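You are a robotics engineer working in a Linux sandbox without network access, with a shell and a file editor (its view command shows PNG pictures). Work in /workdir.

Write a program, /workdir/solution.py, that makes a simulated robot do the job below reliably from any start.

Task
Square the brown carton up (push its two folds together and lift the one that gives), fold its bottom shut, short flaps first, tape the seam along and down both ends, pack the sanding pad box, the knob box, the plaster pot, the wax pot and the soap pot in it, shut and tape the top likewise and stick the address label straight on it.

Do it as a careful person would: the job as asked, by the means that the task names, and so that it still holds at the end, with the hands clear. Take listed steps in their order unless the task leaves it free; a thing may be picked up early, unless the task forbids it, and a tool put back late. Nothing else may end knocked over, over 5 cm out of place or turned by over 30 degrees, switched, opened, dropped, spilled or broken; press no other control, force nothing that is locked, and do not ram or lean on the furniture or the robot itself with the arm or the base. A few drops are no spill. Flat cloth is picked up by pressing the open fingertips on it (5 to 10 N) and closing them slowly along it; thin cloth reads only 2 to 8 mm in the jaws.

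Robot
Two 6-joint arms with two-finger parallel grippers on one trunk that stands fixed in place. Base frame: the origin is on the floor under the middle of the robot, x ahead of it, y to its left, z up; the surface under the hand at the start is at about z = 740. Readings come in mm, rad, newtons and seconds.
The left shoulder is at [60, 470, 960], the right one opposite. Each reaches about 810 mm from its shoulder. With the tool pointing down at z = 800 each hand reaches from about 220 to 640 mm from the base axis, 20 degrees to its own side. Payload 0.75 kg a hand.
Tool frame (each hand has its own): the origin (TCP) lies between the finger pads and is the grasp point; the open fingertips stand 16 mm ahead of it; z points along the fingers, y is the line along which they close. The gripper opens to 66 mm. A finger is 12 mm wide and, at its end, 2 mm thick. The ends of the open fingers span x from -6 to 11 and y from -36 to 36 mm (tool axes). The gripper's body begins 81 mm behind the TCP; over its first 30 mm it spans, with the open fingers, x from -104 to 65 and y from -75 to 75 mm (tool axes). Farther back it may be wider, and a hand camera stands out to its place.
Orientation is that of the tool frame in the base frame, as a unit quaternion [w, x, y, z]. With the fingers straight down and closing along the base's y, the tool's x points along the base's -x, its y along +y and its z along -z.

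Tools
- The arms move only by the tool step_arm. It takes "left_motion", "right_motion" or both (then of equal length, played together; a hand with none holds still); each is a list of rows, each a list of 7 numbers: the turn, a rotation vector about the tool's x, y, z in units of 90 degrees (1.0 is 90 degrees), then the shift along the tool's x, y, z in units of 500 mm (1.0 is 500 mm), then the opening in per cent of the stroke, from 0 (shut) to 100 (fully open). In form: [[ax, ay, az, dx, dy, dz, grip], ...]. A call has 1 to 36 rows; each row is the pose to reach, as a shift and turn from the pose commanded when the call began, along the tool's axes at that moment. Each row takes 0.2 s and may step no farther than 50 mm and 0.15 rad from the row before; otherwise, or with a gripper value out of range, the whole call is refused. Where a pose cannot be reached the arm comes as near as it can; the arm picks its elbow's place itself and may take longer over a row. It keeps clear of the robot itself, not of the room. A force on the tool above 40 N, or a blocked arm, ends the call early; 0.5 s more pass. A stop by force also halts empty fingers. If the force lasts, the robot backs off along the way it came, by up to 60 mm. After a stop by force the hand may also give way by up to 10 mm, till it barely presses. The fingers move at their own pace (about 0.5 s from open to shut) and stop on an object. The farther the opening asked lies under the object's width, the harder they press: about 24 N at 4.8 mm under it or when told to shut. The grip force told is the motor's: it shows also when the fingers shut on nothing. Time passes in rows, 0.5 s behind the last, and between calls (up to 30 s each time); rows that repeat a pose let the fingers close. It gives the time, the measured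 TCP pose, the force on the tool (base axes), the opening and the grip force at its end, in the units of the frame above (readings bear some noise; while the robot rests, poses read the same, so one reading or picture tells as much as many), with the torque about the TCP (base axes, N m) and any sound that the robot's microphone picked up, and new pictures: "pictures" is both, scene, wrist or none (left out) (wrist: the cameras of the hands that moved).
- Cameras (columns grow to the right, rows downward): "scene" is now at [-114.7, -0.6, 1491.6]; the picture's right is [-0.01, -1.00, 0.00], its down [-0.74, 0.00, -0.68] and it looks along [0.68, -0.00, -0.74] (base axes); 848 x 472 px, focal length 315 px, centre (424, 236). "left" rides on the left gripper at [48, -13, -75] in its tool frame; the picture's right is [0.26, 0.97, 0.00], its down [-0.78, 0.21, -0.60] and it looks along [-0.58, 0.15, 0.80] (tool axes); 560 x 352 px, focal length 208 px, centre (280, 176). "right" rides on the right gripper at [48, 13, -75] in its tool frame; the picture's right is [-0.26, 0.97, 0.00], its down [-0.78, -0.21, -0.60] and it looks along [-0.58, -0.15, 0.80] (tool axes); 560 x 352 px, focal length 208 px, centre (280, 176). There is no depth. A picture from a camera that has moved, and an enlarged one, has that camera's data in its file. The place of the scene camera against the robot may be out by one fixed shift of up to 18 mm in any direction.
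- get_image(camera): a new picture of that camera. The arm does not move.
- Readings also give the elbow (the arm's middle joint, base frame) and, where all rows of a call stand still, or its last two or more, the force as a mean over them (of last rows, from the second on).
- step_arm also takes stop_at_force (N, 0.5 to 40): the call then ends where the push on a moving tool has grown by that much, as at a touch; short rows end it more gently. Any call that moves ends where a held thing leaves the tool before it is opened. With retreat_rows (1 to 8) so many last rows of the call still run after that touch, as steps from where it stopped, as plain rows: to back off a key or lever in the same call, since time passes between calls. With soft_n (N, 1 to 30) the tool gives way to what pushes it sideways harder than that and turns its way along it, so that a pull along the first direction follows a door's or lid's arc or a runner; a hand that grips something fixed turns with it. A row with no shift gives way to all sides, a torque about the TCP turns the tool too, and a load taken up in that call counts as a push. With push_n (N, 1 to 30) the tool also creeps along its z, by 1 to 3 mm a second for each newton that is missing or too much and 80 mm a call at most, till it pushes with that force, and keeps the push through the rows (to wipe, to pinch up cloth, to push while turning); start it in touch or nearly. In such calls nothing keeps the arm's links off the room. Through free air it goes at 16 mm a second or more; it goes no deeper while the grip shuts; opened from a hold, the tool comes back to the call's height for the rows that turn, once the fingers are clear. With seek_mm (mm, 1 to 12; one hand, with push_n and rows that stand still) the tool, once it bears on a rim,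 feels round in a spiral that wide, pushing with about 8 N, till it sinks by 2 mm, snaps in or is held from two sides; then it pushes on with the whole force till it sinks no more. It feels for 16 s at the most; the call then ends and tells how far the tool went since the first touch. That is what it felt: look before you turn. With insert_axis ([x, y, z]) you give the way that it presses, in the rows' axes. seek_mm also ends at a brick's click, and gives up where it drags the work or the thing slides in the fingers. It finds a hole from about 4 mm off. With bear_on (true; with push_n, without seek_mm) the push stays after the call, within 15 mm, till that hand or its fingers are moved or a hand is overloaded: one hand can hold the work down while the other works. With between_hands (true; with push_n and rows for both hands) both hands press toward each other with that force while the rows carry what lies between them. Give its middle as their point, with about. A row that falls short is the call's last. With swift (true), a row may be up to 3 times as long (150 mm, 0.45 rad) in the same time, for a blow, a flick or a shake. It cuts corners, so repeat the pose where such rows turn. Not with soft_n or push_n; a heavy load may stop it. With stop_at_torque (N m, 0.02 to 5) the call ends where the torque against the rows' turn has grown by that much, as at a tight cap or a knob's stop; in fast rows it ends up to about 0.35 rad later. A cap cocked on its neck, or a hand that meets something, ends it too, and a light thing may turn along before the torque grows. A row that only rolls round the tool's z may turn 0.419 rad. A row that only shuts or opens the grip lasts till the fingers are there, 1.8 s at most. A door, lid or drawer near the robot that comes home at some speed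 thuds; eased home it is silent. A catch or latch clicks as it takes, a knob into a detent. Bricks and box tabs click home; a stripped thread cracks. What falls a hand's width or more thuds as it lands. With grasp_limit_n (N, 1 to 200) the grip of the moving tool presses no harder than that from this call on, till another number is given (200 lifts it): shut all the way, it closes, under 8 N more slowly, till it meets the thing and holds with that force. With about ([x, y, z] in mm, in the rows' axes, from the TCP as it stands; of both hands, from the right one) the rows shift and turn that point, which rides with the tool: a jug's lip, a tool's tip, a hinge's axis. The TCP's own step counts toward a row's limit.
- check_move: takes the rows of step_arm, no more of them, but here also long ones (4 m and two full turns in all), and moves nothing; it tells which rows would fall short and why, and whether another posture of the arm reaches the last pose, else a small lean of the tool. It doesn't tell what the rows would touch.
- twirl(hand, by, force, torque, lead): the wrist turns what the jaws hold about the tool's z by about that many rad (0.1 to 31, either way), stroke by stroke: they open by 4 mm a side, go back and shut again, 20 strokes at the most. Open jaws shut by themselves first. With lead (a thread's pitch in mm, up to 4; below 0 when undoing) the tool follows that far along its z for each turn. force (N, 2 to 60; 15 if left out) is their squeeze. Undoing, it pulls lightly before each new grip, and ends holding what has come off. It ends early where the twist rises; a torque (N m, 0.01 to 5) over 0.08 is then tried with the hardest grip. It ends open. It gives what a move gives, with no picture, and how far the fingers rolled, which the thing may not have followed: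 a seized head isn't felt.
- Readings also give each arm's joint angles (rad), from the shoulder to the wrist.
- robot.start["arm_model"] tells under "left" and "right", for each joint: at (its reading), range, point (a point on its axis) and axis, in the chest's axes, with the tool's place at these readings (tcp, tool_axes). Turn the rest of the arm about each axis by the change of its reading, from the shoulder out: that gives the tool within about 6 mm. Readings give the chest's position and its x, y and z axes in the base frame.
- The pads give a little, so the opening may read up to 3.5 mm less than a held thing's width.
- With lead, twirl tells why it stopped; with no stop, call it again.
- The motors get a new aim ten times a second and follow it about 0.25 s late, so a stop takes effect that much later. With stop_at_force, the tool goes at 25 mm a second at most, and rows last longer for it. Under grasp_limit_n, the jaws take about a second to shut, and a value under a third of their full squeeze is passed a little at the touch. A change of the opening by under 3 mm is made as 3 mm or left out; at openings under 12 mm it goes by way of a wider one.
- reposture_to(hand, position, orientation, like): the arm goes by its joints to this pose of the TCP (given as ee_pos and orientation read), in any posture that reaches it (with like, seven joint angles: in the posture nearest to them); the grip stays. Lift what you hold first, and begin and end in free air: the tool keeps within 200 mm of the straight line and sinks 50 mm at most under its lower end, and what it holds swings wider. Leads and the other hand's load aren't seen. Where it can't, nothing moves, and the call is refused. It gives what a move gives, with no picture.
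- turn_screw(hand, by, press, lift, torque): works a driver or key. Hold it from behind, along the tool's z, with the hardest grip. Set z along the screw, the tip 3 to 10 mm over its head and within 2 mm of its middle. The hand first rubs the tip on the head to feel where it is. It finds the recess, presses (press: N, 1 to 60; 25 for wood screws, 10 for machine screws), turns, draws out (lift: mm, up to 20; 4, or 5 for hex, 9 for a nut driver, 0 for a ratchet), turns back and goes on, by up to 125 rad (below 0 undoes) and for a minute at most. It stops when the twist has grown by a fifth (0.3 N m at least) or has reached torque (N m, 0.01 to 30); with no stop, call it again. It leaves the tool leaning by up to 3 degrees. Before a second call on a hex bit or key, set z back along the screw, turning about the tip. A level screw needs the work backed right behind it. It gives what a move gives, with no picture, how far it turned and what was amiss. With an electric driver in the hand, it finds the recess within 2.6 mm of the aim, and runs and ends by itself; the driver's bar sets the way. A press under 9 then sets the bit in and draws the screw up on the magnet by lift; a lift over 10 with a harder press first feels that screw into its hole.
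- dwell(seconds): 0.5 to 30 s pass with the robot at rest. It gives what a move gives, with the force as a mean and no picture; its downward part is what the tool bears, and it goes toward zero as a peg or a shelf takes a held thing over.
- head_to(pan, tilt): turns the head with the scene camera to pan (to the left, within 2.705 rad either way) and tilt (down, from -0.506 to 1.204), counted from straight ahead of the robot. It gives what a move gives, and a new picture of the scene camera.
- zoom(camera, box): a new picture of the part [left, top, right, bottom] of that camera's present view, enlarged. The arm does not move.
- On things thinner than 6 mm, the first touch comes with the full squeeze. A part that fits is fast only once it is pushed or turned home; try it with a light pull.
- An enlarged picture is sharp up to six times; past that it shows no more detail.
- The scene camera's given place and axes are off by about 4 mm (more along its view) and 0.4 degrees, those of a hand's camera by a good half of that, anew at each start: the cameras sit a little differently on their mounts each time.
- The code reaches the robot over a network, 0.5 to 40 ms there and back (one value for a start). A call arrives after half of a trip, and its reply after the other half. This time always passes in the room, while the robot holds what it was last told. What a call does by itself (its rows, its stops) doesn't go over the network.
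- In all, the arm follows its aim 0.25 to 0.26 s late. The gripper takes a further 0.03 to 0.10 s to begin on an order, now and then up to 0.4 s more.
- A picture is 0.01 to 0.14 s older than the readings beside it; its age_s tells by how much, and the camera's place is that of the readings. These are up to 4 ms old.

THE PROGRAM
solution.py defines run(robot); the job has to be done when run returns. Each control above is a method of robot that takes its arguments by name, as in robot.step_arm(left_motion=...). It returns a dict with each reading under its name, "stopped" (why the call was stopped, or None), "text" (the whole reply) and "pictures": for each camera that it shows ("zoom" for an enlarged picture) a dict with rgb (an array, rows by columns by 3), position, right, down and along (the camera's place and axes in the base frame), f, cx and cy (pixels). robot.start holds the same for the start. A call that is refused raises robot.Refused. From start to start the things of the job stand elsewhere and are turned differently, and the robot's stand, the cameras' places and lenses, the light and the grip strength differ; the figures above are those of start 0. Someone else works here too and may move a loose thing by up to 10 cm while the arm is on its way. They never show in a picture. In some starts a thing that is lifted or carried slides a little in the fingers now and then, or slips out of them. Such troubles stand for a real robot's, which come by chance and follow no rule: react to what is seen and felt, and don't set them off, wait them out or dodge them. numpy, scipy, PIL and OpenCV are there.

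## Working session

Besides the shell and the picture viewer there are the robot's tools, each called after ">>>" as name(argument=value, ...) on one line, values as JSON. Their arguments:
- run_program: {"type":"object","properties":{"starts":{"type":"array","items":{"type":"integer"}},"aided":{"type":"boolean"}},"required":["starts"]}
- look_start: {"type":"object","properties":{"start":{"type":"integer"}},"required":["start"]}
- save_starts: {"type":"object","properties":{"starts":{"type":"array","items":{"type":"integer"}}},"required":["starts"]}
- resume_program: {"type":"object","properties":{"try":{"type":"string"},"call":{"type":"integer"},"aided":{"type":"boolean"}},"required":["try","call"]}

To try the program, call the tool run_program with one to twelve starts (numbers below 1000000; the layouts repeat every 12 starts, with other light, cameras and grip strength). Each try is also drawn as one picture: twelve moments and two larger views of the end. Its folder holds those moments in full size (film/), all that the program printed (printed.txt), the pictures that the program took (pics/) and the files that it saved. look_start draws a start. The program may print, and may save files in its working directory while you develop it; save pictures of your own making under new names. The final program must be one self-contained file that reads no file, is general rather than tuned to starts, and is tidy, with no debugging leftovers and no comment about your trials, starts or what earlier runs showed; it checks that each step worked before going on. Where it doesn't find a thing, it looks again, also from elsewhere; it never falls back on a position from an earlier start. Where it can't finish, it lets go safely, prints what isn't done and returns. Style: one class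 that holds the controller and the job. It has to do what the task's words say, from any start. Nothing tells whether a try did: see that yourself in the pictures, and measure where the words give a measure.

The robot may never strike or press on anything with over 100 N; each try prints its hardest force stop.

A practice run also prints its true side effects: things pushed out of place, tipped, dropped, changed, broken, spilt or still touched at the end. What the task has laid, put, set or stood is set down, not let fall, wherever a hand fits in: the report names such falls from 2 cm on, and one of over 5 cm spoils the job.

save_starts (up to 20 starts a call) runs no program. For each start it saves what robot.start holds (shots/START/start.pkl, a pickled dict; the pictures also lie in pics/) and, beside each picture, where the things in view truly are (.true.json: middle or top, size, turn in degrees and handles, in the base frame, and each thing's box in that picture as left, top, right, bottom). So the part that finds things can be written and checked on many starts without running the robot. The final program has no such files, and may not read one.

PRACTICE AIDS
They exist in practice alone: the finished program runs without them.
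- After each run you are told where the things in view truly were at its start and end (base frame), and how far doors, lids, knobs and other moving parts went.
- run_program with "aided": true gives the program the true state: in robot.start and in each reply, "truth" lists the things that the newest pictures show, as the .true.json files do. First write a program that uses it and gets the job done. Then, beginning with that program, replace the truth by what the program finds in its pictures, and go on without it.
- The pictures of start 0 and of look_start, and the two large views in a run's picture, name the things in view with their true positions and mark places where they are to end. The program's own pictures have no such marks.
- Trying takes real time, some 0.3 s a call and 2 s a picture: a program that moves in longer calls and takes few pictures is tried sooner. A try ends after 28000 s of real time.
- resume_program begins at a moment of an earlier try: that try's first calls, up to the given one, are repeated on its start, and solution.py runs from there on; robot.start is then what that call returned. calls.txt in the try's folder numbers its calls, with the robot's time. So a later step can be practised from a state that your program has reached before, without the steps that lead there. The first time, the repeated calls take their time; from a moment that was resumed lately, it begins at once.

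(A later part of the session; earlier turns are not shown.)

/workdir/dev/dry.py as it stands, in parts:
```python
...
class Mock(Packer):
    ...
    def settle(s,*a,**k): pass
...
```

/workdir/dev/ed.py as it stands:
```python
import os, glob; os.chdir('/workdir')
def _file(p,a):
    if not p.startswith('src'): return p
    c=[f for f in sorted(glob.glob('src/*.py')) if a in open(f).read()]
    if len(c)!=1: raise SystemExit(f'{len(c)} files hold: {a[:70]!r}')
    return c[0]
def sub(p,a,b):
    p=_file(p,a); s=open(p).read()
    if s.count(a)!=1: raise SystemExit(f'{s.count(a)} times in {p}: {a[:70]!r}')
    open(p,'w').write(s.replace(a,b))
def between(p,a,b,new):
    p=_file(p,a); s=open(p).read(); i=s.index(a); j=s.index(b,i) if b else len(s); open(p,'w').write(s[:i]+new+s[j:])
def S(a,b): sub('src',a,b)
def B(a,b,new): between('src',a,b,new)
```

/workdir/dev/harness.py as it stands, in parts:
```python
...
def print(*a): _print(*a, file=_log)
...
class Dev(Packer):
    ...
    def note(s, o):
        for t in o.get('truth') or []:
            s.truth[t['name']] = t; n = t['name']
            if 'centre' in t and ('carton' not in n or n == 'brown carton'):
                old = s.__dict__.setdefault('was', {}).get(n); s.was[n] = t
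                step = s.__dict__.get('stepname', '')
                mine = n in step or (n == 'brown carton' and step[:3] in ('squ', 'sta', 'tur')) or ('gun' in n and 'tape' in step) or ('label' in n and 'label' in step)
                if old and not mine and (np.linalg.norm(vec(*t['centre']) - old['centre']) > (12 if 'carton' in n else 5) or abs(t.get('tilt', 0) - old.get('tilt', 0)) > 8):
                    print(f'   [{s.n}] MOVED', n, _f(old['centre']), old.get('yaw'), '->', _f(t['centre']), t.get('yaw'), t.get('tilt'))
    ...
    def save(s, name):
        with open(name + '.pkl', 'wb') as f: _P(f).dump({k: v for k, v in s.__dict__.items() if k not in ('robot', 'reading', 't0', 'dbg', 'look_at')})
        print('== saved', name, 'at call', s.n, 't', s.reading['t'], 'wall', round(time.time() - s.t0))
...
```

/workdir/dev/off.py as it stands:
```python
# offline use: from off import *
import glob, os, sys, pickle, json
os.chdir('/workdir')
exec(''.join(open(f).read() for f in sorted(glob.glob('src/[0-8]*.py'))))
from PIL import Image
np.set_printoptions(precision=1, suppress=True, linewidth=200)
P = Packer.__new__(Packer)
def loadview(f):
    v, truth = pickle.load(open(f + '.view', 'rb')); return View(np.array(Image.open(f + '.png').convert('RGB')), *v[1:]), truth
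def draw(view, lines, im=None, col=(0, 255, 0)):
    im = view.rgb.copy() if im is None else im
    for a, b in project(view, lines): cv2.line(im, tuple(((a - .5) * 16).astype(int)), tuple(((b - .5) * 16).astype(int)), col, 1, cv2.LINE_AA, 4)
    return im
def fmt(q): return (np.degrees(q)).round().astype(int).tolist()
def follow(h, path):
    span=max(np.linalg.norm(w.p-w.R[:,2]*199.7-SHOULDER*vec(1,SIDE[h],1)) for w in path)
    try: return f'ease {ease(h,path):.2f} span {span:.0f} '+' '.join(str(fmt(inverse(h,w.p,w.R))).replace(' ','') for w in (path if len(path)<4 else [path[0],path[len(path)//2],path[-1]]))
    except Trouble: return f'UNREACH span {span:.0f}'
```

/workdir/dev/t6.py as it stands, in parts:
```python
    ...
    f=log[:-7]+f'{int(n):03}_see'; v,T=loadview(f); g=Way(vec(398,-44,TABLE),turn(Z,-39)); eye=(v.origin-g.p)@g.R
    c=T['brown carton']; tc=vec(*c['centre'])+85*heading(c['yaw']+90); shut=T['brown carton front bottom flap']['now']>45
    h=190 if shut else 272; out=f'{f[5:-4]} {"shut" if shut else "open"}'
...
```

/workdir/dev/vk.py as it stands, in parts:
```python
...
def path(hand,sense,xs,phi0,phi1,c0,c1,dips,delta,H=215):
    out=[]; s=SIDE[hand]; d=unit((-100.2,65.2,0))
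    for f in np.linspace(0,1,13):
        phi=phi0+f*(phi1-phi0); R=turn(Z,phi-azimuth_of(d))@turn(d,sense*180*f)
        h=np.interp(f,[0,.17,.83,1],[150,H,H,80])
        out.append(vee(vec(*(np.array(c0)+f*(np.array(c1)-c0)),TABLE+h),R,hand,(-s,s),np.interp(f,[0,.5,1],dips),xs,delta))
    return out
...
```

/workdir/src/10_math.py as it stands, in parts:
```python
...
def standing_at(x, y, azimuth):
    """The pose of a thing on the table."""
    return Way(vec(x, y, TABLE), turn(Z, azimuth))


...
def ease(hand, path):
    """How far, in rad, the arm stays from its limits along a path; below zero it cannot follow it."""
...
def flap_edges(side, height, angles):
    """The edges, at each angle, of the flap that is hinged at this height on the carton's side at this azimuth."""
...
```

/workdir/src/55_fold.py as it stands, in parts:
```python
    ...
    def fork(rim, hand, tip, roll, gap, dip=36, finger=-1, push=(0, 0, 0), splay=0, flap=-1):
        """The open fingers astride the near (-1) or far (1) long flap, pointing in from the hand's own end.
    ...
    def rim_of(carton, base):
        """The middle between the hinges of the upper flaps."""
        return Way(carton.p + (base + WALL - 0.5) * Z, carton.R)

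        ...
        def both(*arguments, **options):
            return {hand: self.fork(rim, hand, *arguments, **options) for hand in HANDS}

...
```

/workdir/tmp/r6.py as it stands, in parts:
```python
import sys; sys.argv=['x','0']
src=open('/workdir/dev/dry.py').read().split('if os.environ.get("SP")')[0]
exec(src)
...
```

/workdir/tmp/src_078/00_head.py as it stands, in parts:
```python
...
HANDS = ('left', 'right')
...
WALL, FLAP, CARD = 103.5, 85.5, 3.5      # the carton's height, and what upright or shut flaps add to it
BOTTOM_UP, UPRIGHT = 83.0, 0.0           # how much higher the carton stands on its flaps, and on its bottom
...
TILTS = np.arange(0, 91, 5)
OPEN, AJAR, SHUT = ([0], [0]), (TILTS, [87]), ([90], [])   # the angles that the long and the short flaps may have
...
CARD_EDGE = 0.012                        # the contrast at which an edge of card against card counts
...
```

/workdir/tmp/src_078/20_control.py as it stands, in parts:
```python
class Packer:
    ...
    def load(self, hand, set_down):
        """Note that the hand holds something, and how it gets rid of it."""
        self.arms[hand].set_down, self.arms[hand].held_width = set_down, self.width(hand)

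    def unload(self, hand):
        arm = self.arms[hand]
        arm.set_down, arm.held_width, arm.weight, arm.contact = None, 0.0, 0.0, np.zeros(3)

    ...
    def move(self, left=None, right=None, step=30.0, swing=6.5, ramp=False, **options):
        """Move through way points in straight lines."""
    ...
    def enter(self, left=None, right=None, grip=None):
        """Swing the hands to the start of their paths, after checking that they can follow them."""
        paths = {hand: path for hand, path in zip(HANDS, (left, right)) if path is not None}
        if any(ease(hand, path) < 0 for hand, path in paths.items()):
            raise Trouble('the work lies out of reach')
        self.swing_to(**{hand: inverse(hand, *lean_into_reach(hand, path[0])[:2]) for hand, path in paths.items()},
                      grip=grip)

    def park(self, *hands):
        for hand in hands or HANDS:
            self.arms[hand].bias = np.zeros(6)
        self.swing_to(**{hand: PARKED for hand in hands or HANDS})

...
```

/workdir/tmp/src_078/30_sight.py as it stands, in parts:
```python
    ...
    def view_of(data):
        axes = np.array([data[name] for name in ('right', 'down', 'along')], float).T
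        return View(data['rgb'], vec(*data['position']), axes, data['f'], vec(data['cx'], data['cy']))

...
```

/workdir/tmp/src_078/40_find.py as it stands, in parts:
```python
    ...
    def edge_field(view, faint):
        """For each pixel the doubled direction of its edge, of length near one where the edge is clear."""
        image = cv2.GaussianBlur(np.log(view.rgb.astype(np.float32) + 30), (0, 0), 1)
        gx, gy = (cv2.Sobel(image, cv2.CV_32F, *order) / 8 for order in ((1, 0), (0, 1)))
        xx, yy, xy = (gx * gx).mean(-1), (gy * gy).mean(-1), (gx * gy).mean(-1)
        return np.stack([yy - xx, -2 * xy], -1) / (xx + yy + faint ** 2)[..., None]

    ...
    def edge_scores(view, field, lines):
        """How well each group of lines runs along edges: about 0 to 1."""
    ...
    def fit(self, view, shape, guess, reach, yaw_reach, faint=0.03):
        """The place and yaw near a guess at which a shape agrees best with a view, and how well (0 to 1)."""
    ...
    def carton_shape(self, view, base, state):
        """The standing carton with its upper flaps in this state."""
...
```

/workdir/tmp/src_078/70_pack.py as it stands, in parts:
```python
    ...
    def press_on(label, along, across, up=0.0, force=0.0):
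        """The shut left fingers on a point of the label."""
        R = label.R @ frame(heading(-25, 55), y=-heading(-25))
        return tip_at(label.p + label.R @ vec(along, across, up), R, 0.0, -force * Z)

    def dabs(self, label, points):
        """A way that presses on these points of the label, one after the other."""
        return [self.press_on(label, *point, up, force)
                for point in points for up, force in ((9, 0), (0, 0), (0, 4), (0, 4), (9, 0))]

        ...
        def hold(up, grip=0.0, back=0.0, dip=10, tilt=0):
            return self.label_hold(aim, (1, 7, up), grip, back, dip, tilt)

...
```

```bash
cd /workdir && cat > tmp/ang.py <<'E'
import sys; sys.path.insert(0,'/workdir/dev')
from off import *
def angle(view,base):
    edges=flap_edges(270,base+WALL,TILTS)@P.carton.R.T+P.carton.p
    sc=P.edge_scores(view,cv2.GaussianBlur(P.edge_field(view,CARD_EDGE),(0,0),2),edges[None])[0]
    return TILTS[sc.argmax()],sc
def one(view,base,guess):
    P.carton=standing_at(*guess)
    P.carton,s=P.fit(view,P.carton_shape(view,base,AJAR),P.carton,50,14,CARD_EDGE)
    a,sc=angle(view,base); return a,s,sc
for s in range(50,62):
    out=[]
    for f in sorted(glob.glob(f'runs/077_start{s}/*_see.view')):
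        v,t=pickle.load(open(f,'rb'))
        g=lambda n:t.get('brown carton '+n+' flap',{}).get('now',-1)
        up=t.get('brown carton',{'centre':[0,0,0]})['centre'][2]
        a=g('front bottom') if up>850 else g('back top')
        if 15<a<70 and 500<v[3]<1100:
            view,_=loadview(f[:-5]); r=one(view,BOTTOM_UP if up>850 else UPRIGHT,(405,-42,-35)); out.append(f'{a:.0f}>{r[0]}')
    print(s,*out)
for n in (495,496,510,522,534,560):
    j=json.load(open(f'runs/078_start105/pics/{n}_zoom.json')); j['rgb']=np.array(Image.open(f'runs/078_start105/pics/{n}_zoom.png').convert('RGB'))
    r=one(P.view_of(j),UPRIGHT,(410,-40,-32)); print(n,r[0],round(r[1],2),(r[2]*100).round().astype(int))
E
timeout 500 python tmp/ang.py
```

```text
50 43>45 43>45 38>90 43>90 43>90 42>90
51 44>50 44>50 42>90 41>90 41>90 40>90
52 42>40 42>40 38>90 45>50 45>90 44>90
53 44>45 44>45 41>90 42>90 42>45 41>40
54 43>45 43>45 33>35 42>45 42>45 41>90
55 44>50 44>50 40>90 41>90 41>90 40>45
56 44>45 44>45 38>90 42>45 42>45 42>90
57 44>45 44>45 40>90 41>45 41>45 41>45 40>45
58 44>50 44>50 40>90 43>45 43>45 42>90
59 43>45 43>45 40>90 42>45 42>45 42>90
60 44>45 44>45 41>90 40>40 40>40 40>40
61 44>50 44>50 41>90 42>45 42>45 42>90
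495 90 0.38 [-4 -3 -1  2  8  5  3 15 16  9  4  4  6  5  5  8 14 22 30]
496 90 0.38 [-3 -2  0  4  9  6  4 19 16  7  3  3  6  6  6 10 15 21 28]
510 25 0.4 [ 8 10 11 12 13 31 24 14 10 11 11 10  4 -2  1  4  1 -2 -3]
522 25 0.45 [ 8 11  6 13 25 47 30 11 14  8  5  3  2  3  1  0  1  7 12]
534 25 0.4 [10 12 13 17 24 43 30 14 13 10  6  2  3  7  3  0  1  8 16]
560 30 0.41 [ 7  4  6  8  9 13 34 29 13  8  5  6  6  9 14 11  9  9 15]
```

```bash
cd /workdir && cat > tmp/reach.py <<'E'
import sys; sys.path.insert(0,'/workdir/dev')
from off import *
for base in (BOTTOM_UP,UPRIGHT):
  for place in ((405,-34,-39),(408,-46,-31),(420,-46,-28),(396,-46,-28),(408,-34,-28),(408,-58,-28),(408,-46,-34)):
    rim=P.rim_of(standing_at(*place),base); out=[]
    for h in HANDS:
        path=[P.fork(rim,h,t,r,66,splay=s) for t,r,s in (((-28,60,125),10,8),((-26,52,26),25,0),((18,48,5),30,0),((24,47,0),30,0))]
        if h=='right': path+=[P.fork(rim,h,(24,47,0),r,66) for r in (50,70,92)]
        out.append(f'{h} {ease(h,path):.2f}')
    print(base,place,*out)
E
python tmp/reach.py
```

```text
83.0 (405, -34, -39) left 0.38 right 0.11
83.0 (408, -46, -31) left 0.56 right -1.00
83.0 (420, -46, -28) left 0.61 right -1.00
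83.0 (396, -46, -28) left 0.64 right -1.00
83.0 (408, -34, -28) left 0.61 right -1.00
83.0 (408, -58, -28) left 0.64 right -1.00
83.0 (408, -46, -34) left 0.49 right 0.10
0.0 (405, -34, -39) left 0.35 right 0.15
0.0 (408, -46, -31) left 0.50 right 0.02
0.0 (420, -46, -28) left 0.54 right -1.00
0.0 (396, -46, -28) left 0.55 right 0.02
0.0 (408, -34, -28) left 0.54 right -1.00
0.0 (408, -58, -28) left 0.51 right 0.02
0.0 (408, -46, -34) left 0.44 right 0.04
```

```bash
cd /workdir && python - <<'E'
from PIL import Image, ImageDraw
import glob
def zooms(d): return sorted(glob.glob(f'runs/{d}/pics/*_zoom.png'),key=lambda p:int(p.split('/')[-1].split('_')[0]))
W=Image.new('RGB',(1800,760))
for i,d in enumerate(['077_start51','077_start57','077_start59','078_start109','078_start100','078_start101','078_start106','078_start110']):
    t=Image.open(zooms(d)[-1]).convert('RGB').crop((190,30,660,430)).resize((450,380),Image.LANCZOS); ImageDraw.Draw(t).text((4,4),d,fill=(0,255,255)); W.paste(t,(450*(i%4),380*(i//4)))
W.save('tmp/m.png')
E
```

```text
(no output)
```

View /workdir/tmp/m.png

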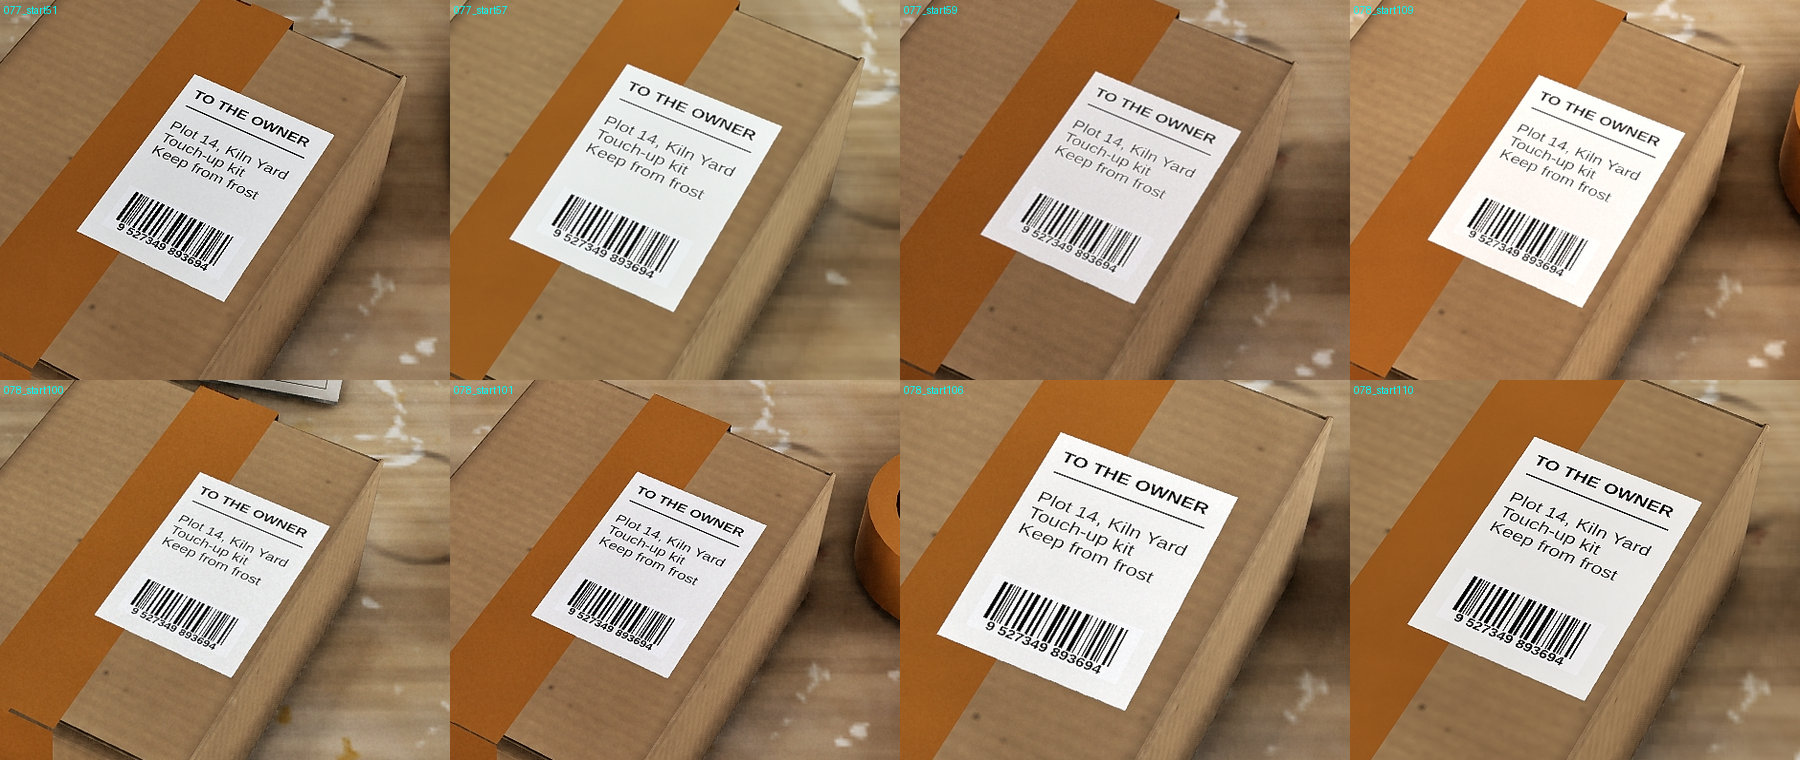

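```bash
cd /workdir && python - <<'E'
import sys; sys.path.insert(0,'dev')
from ed import *
S("""        # The empty carton is held in place by a firm press; in the full one the short flaps must clear the goods.
        deep, end, level, press = (38, 22, -3, 14) if base else (34, 24, 0, 9)
""","""        deep, end = (38, 22) if base else (34, 24)
        # A firm press keeps a short flap's corner from jamming the long one; over the boxes it has to be light.
        presses = {'left': (-3, 14), 'right': (-3, 14) if base else (0, 9)}
""")
S("""            return both((inside, 47, level), roll, gap, push=(0, 0, -press))
""","""            return {hand: self.fork(rim, hand, (inside, 47, level), roll, gap, push=(0, 0, -force))
                    for hand, (level, force) in presses.items()}
""")
B("""        self.enter(left=[self.press_on(place, 0, 22, 110)""","""        self.park('left')
        self.move(right=hold(120, 20.0, 28, 20))""","""        head = self.dabs(seen, ((0, 22), (16, 22), (32, 22), (48, 22), (40, 0), (24, 0), (8, 0), (-8, 8)))
        self.enter(left=[self.press_on(seen, 0, 22, 110), self.press_on(seen, 48, 22)], grip=0.0)
        self.move(left=self.press_on(seen, 0, 22, 12))
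        self.settle('left')
        self.unload('right')
        self.labelled = True
        self.move(left=head[:-1], step=10)
        self.move(right=hold(13, 20.0), ramp=True, step=2)
        self.move(right=hold(13, 20.0, 28, 14), step=5)
        self.move(left=head[-1])
        for point in ((-22, 16), (-36, 20), (-50, 22)):
            self.move(left=self.dabs(seen, [point]), step=21)
        self.move(left=self.press_on(seen, -20, 60, 110), step=20)
""")
S('''"""Hold the label over the near long flap, along the seam, and stick its head end down."""''','''"""Hold the label over the near long flap, along the seam; stick its head down, let go and stick its foot."""''')
S('''"""Press the label on all over, from its stuck end on."""''','''"""Press the label on all over, from its head to its foot."""''')
E
awk 'length>120' src/*.py; diff -r tmp/src_077 src; python dev/dry.py 0 3 5 8 2>&1 | grep -v "tom up\|ad box\| pot \|ob box"; sed -i 's/if d<15: flag(.HANDS.,d)/if d<float(os.environ.get("HD",15)): flag("HANDS",d)/' dev/dry.py; HD=60 python dev/dry.py 0 | grep "label.*HANDS"
```

```text
diff -r tmp/src_077/10_math.py src/10_math.py
49,52d48
< def wrap(degrees, period=360.0):
<     return (degrees + period / 2) % period - period / 2
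< 
< 
diff -r tmp/src_077/55_fold.py src/55_fold.py
190,191c190,192
<         # The empty carton is held in place by a firm press; in the full one the short flaps must clear the goods.
<         deep, end, level, press = (38, 22, -3, 14) if base else (34, 24, 0, 9)
---
>         deep, end = (38, 22) if base else (34, 24)
>         # A firm press keeps a short flap's corner from jamming the long one; over the boxes it has to be light.
>         presses = {'left': (-3, 14), 'right': (-3, 14) if base else (0, 9)}
202c203,204
<             return both((inside, 47, level), roll, gap, push=(0, 0, -press))
---
>             return {hand: self.fork(rim, hand, (inside, 47, level), roll, gap, push=(0, 0, -force))
>                     for hand, (level, force) in presses.items()}
diff -r tmp/src_077/70_pack.py src/70_pack.py
143c143
<         """Hold the label over the near long flap, along the seam, and stick its head end down."""
---
>         """Hold the label over the near long flap, along the seam; stick its head down, let go and stick its foot."""
166,167c166,168
<         self.enter(left=[self.press_on(place, 0, 22, 110), self.press_on(place, 48, 22)], grip=0.0)
<         self.move(left=self.press_on(place, 0, 22, 12))
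---
>         head = self.dabs(seen, ((0, 22), (16, 22), (32, 22), (48, 22), (40, 0), (24, 0), (8, 0), (-8, 8)))
>         self.enter(left=[self.press_on(seen, 0, 22, 110), self.press_on(seen, 48, 22)], grip=0.0)
>         self.move(left=self.press_on(seen, 0, 22, 12))
171c172
<         self.move(left=self.dabs(place, ((0, 22), (24, 22), (44, 22), (44, 0), (24, 0), (5, 5)))[:-1], step=10)
---
>         self.move(left=head[:-1], step=10)
174c175,178
<         self.move(left=[self.press_on(place, 5, 5, 9), self.press_on(place, 5, 60, 110)], step=20)
---
>         self.move(left=head[-1])
>         for point in ((-22, 16), (-36, 20), (-50, 22)):
>             self.move(left=self.dabs(seen, [point]), step=21)
>         self.move(left=self.press_on(seen, -20, 60, 110), step=20)
184c188
<         """Press the label on all over, from its stuck end on."""
---
>         """Press the label on all over, from its head to its foot."""
0    goal [420.  72.] -90 t 893 calls 322
3    goal [436. 128.] -90 t 893 calls 322
5    goal [428. 104.] -93 t 891 calls 322
8    goal [420. 128.] -90 t 897 calls 322
bottom shut_long_flaps:1219 HANDS 0:14 3:14 5:14 8:14
he top shut_long_flaps:1219 HANDS 0:14 3:14 5:14 8:14
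he top draw_tape:1309 right leaflet swing 0:17
carton lay_label:1543 right deck 0:11 3:11 5:11 8:11
carton take_label:1502 right deck 5:20
carton take_label:1504 right deck 5:21
carton take_label:1510 right deck 5:22
carton lay_label:1552 HANDS 0:44
carton lay_label:1556 HANDS 0:24
carton lay_label:1557 HANDS 0:23
carton lay_label:1558 HANDS 0:27
carton lay_label:1559 HANDS 0:43
carton lay_label:1561 HANDS 0:47
```

```bash
cd /workdir && cat dev/mk.sh && dev/mk.sh && cp -r src tmp/src_079 && cp solution.py tmp/final_079.py && wc -l solution.py && diff tmp/final_078.py solution.py
```

```text
#!/bin/bash
# mk.sh [exp files] -> dev build; no args -> final build
cd /workdir
if [ $# -eq 0 ]; then cat src/[0-9]*.py > solution.py; else cat src/[0-8]*.py dev/harness.py "$@" > solution.py; fi
python -m py_compile solution.py
1639 solution.py
1150,1151c1150,1152
<         # The empty carton is held in place by a firm press; in the full one the short flaps must clear the goods.
<         deep, end, level, press = (38, 22, -3, 14) if base else (34, 24, 0, 9)
---
>         deep, end = (38, 22) if base else (34, 24)
>         # A firm press keeps a short flap's corner from jamming the long one; over the boxes it has to be light.
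>         presses = {'left': (-3, 14), 'right': (-3, 14) if base else (0, 9)}
1162c1163,1164
<             return both((inside, 47, level), roll, gap, push=(0, 0, -press))
---
>             return {hand: self.fork(rim, hand, (inside, 47, level), roll, gap, push=(0, 0, -force))
>                     for hand, (level, force) in presses.items()}
1169,1170c1171
<         back = [self.fork(rim, 'right', (end + 2, 47, 10), roll, gap)
<                 for roll, gap in ((92, 40), (92, 66), (70, 66), (50, 66))]
---
>         back = [self.fork(rim, 'right', (end + 2, 47, 6), *stage) for stage in ((92, 34), (92, 66), (70, 66), (50, 66))]
1183c1184
<         self.move(right=leave['right'][1], step=8)
---
>         self.move(right=leave['right'][:2], step=8)
1526c1527
<         """Hold the label over the near long flap, along the seam, and stick its head end down."""
---
>         """Hold the label over the near long flap, along the seam; stick its head down, let go and stick its foot."""
1549,1550c1550,1552
<         self.enter(left=[self.press_on(place, 0, 22, 110), self.press_on(place, 48, 22)], grip=0.0)
<         self.move(left=self.press_on(place, 0, 22, 12))
---
>         head = self.dabs(seen, ((0, 22), (16, 22), (32, 22), (48, 22), (40, 0), (24, 0), (8, 0), (-8, 8)))
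>         self.enter(left=[self.press_on(seen, 0, 22, 110), self.press_on(seen, 48, 22)], grip=0.0)
>         self.move(left=self.press_on(seen, 0, 22, 12))
1554c1556
<         self.move(left=self.dabs(place, ((0, 22), (24, 22), (44, 22), (44, 0), (24, 0), (5, 5)))[:-1], step=10)
---
>         self.move(left=head[:-1], step=10)
1557c1559,1562
<         self.move(left=[self.press_on(place, 5, 5, 9), self.press_on(place, 5, 60, 110)], step=20)
---
>         self.move(left=head[-1])
>         for point in ((-22, 16), (-36, 20), (-50, 22)):
>             self.move(left=self.dabs(seen, [point]), step=21)
>         self.move(left=self.press_on(seen, -20, 60, 110), step=20)
1567c1572
<         """Press the label on all over, from its stuck end on."""
---
>         """Press the label on all over, from its head to its foot."""
```

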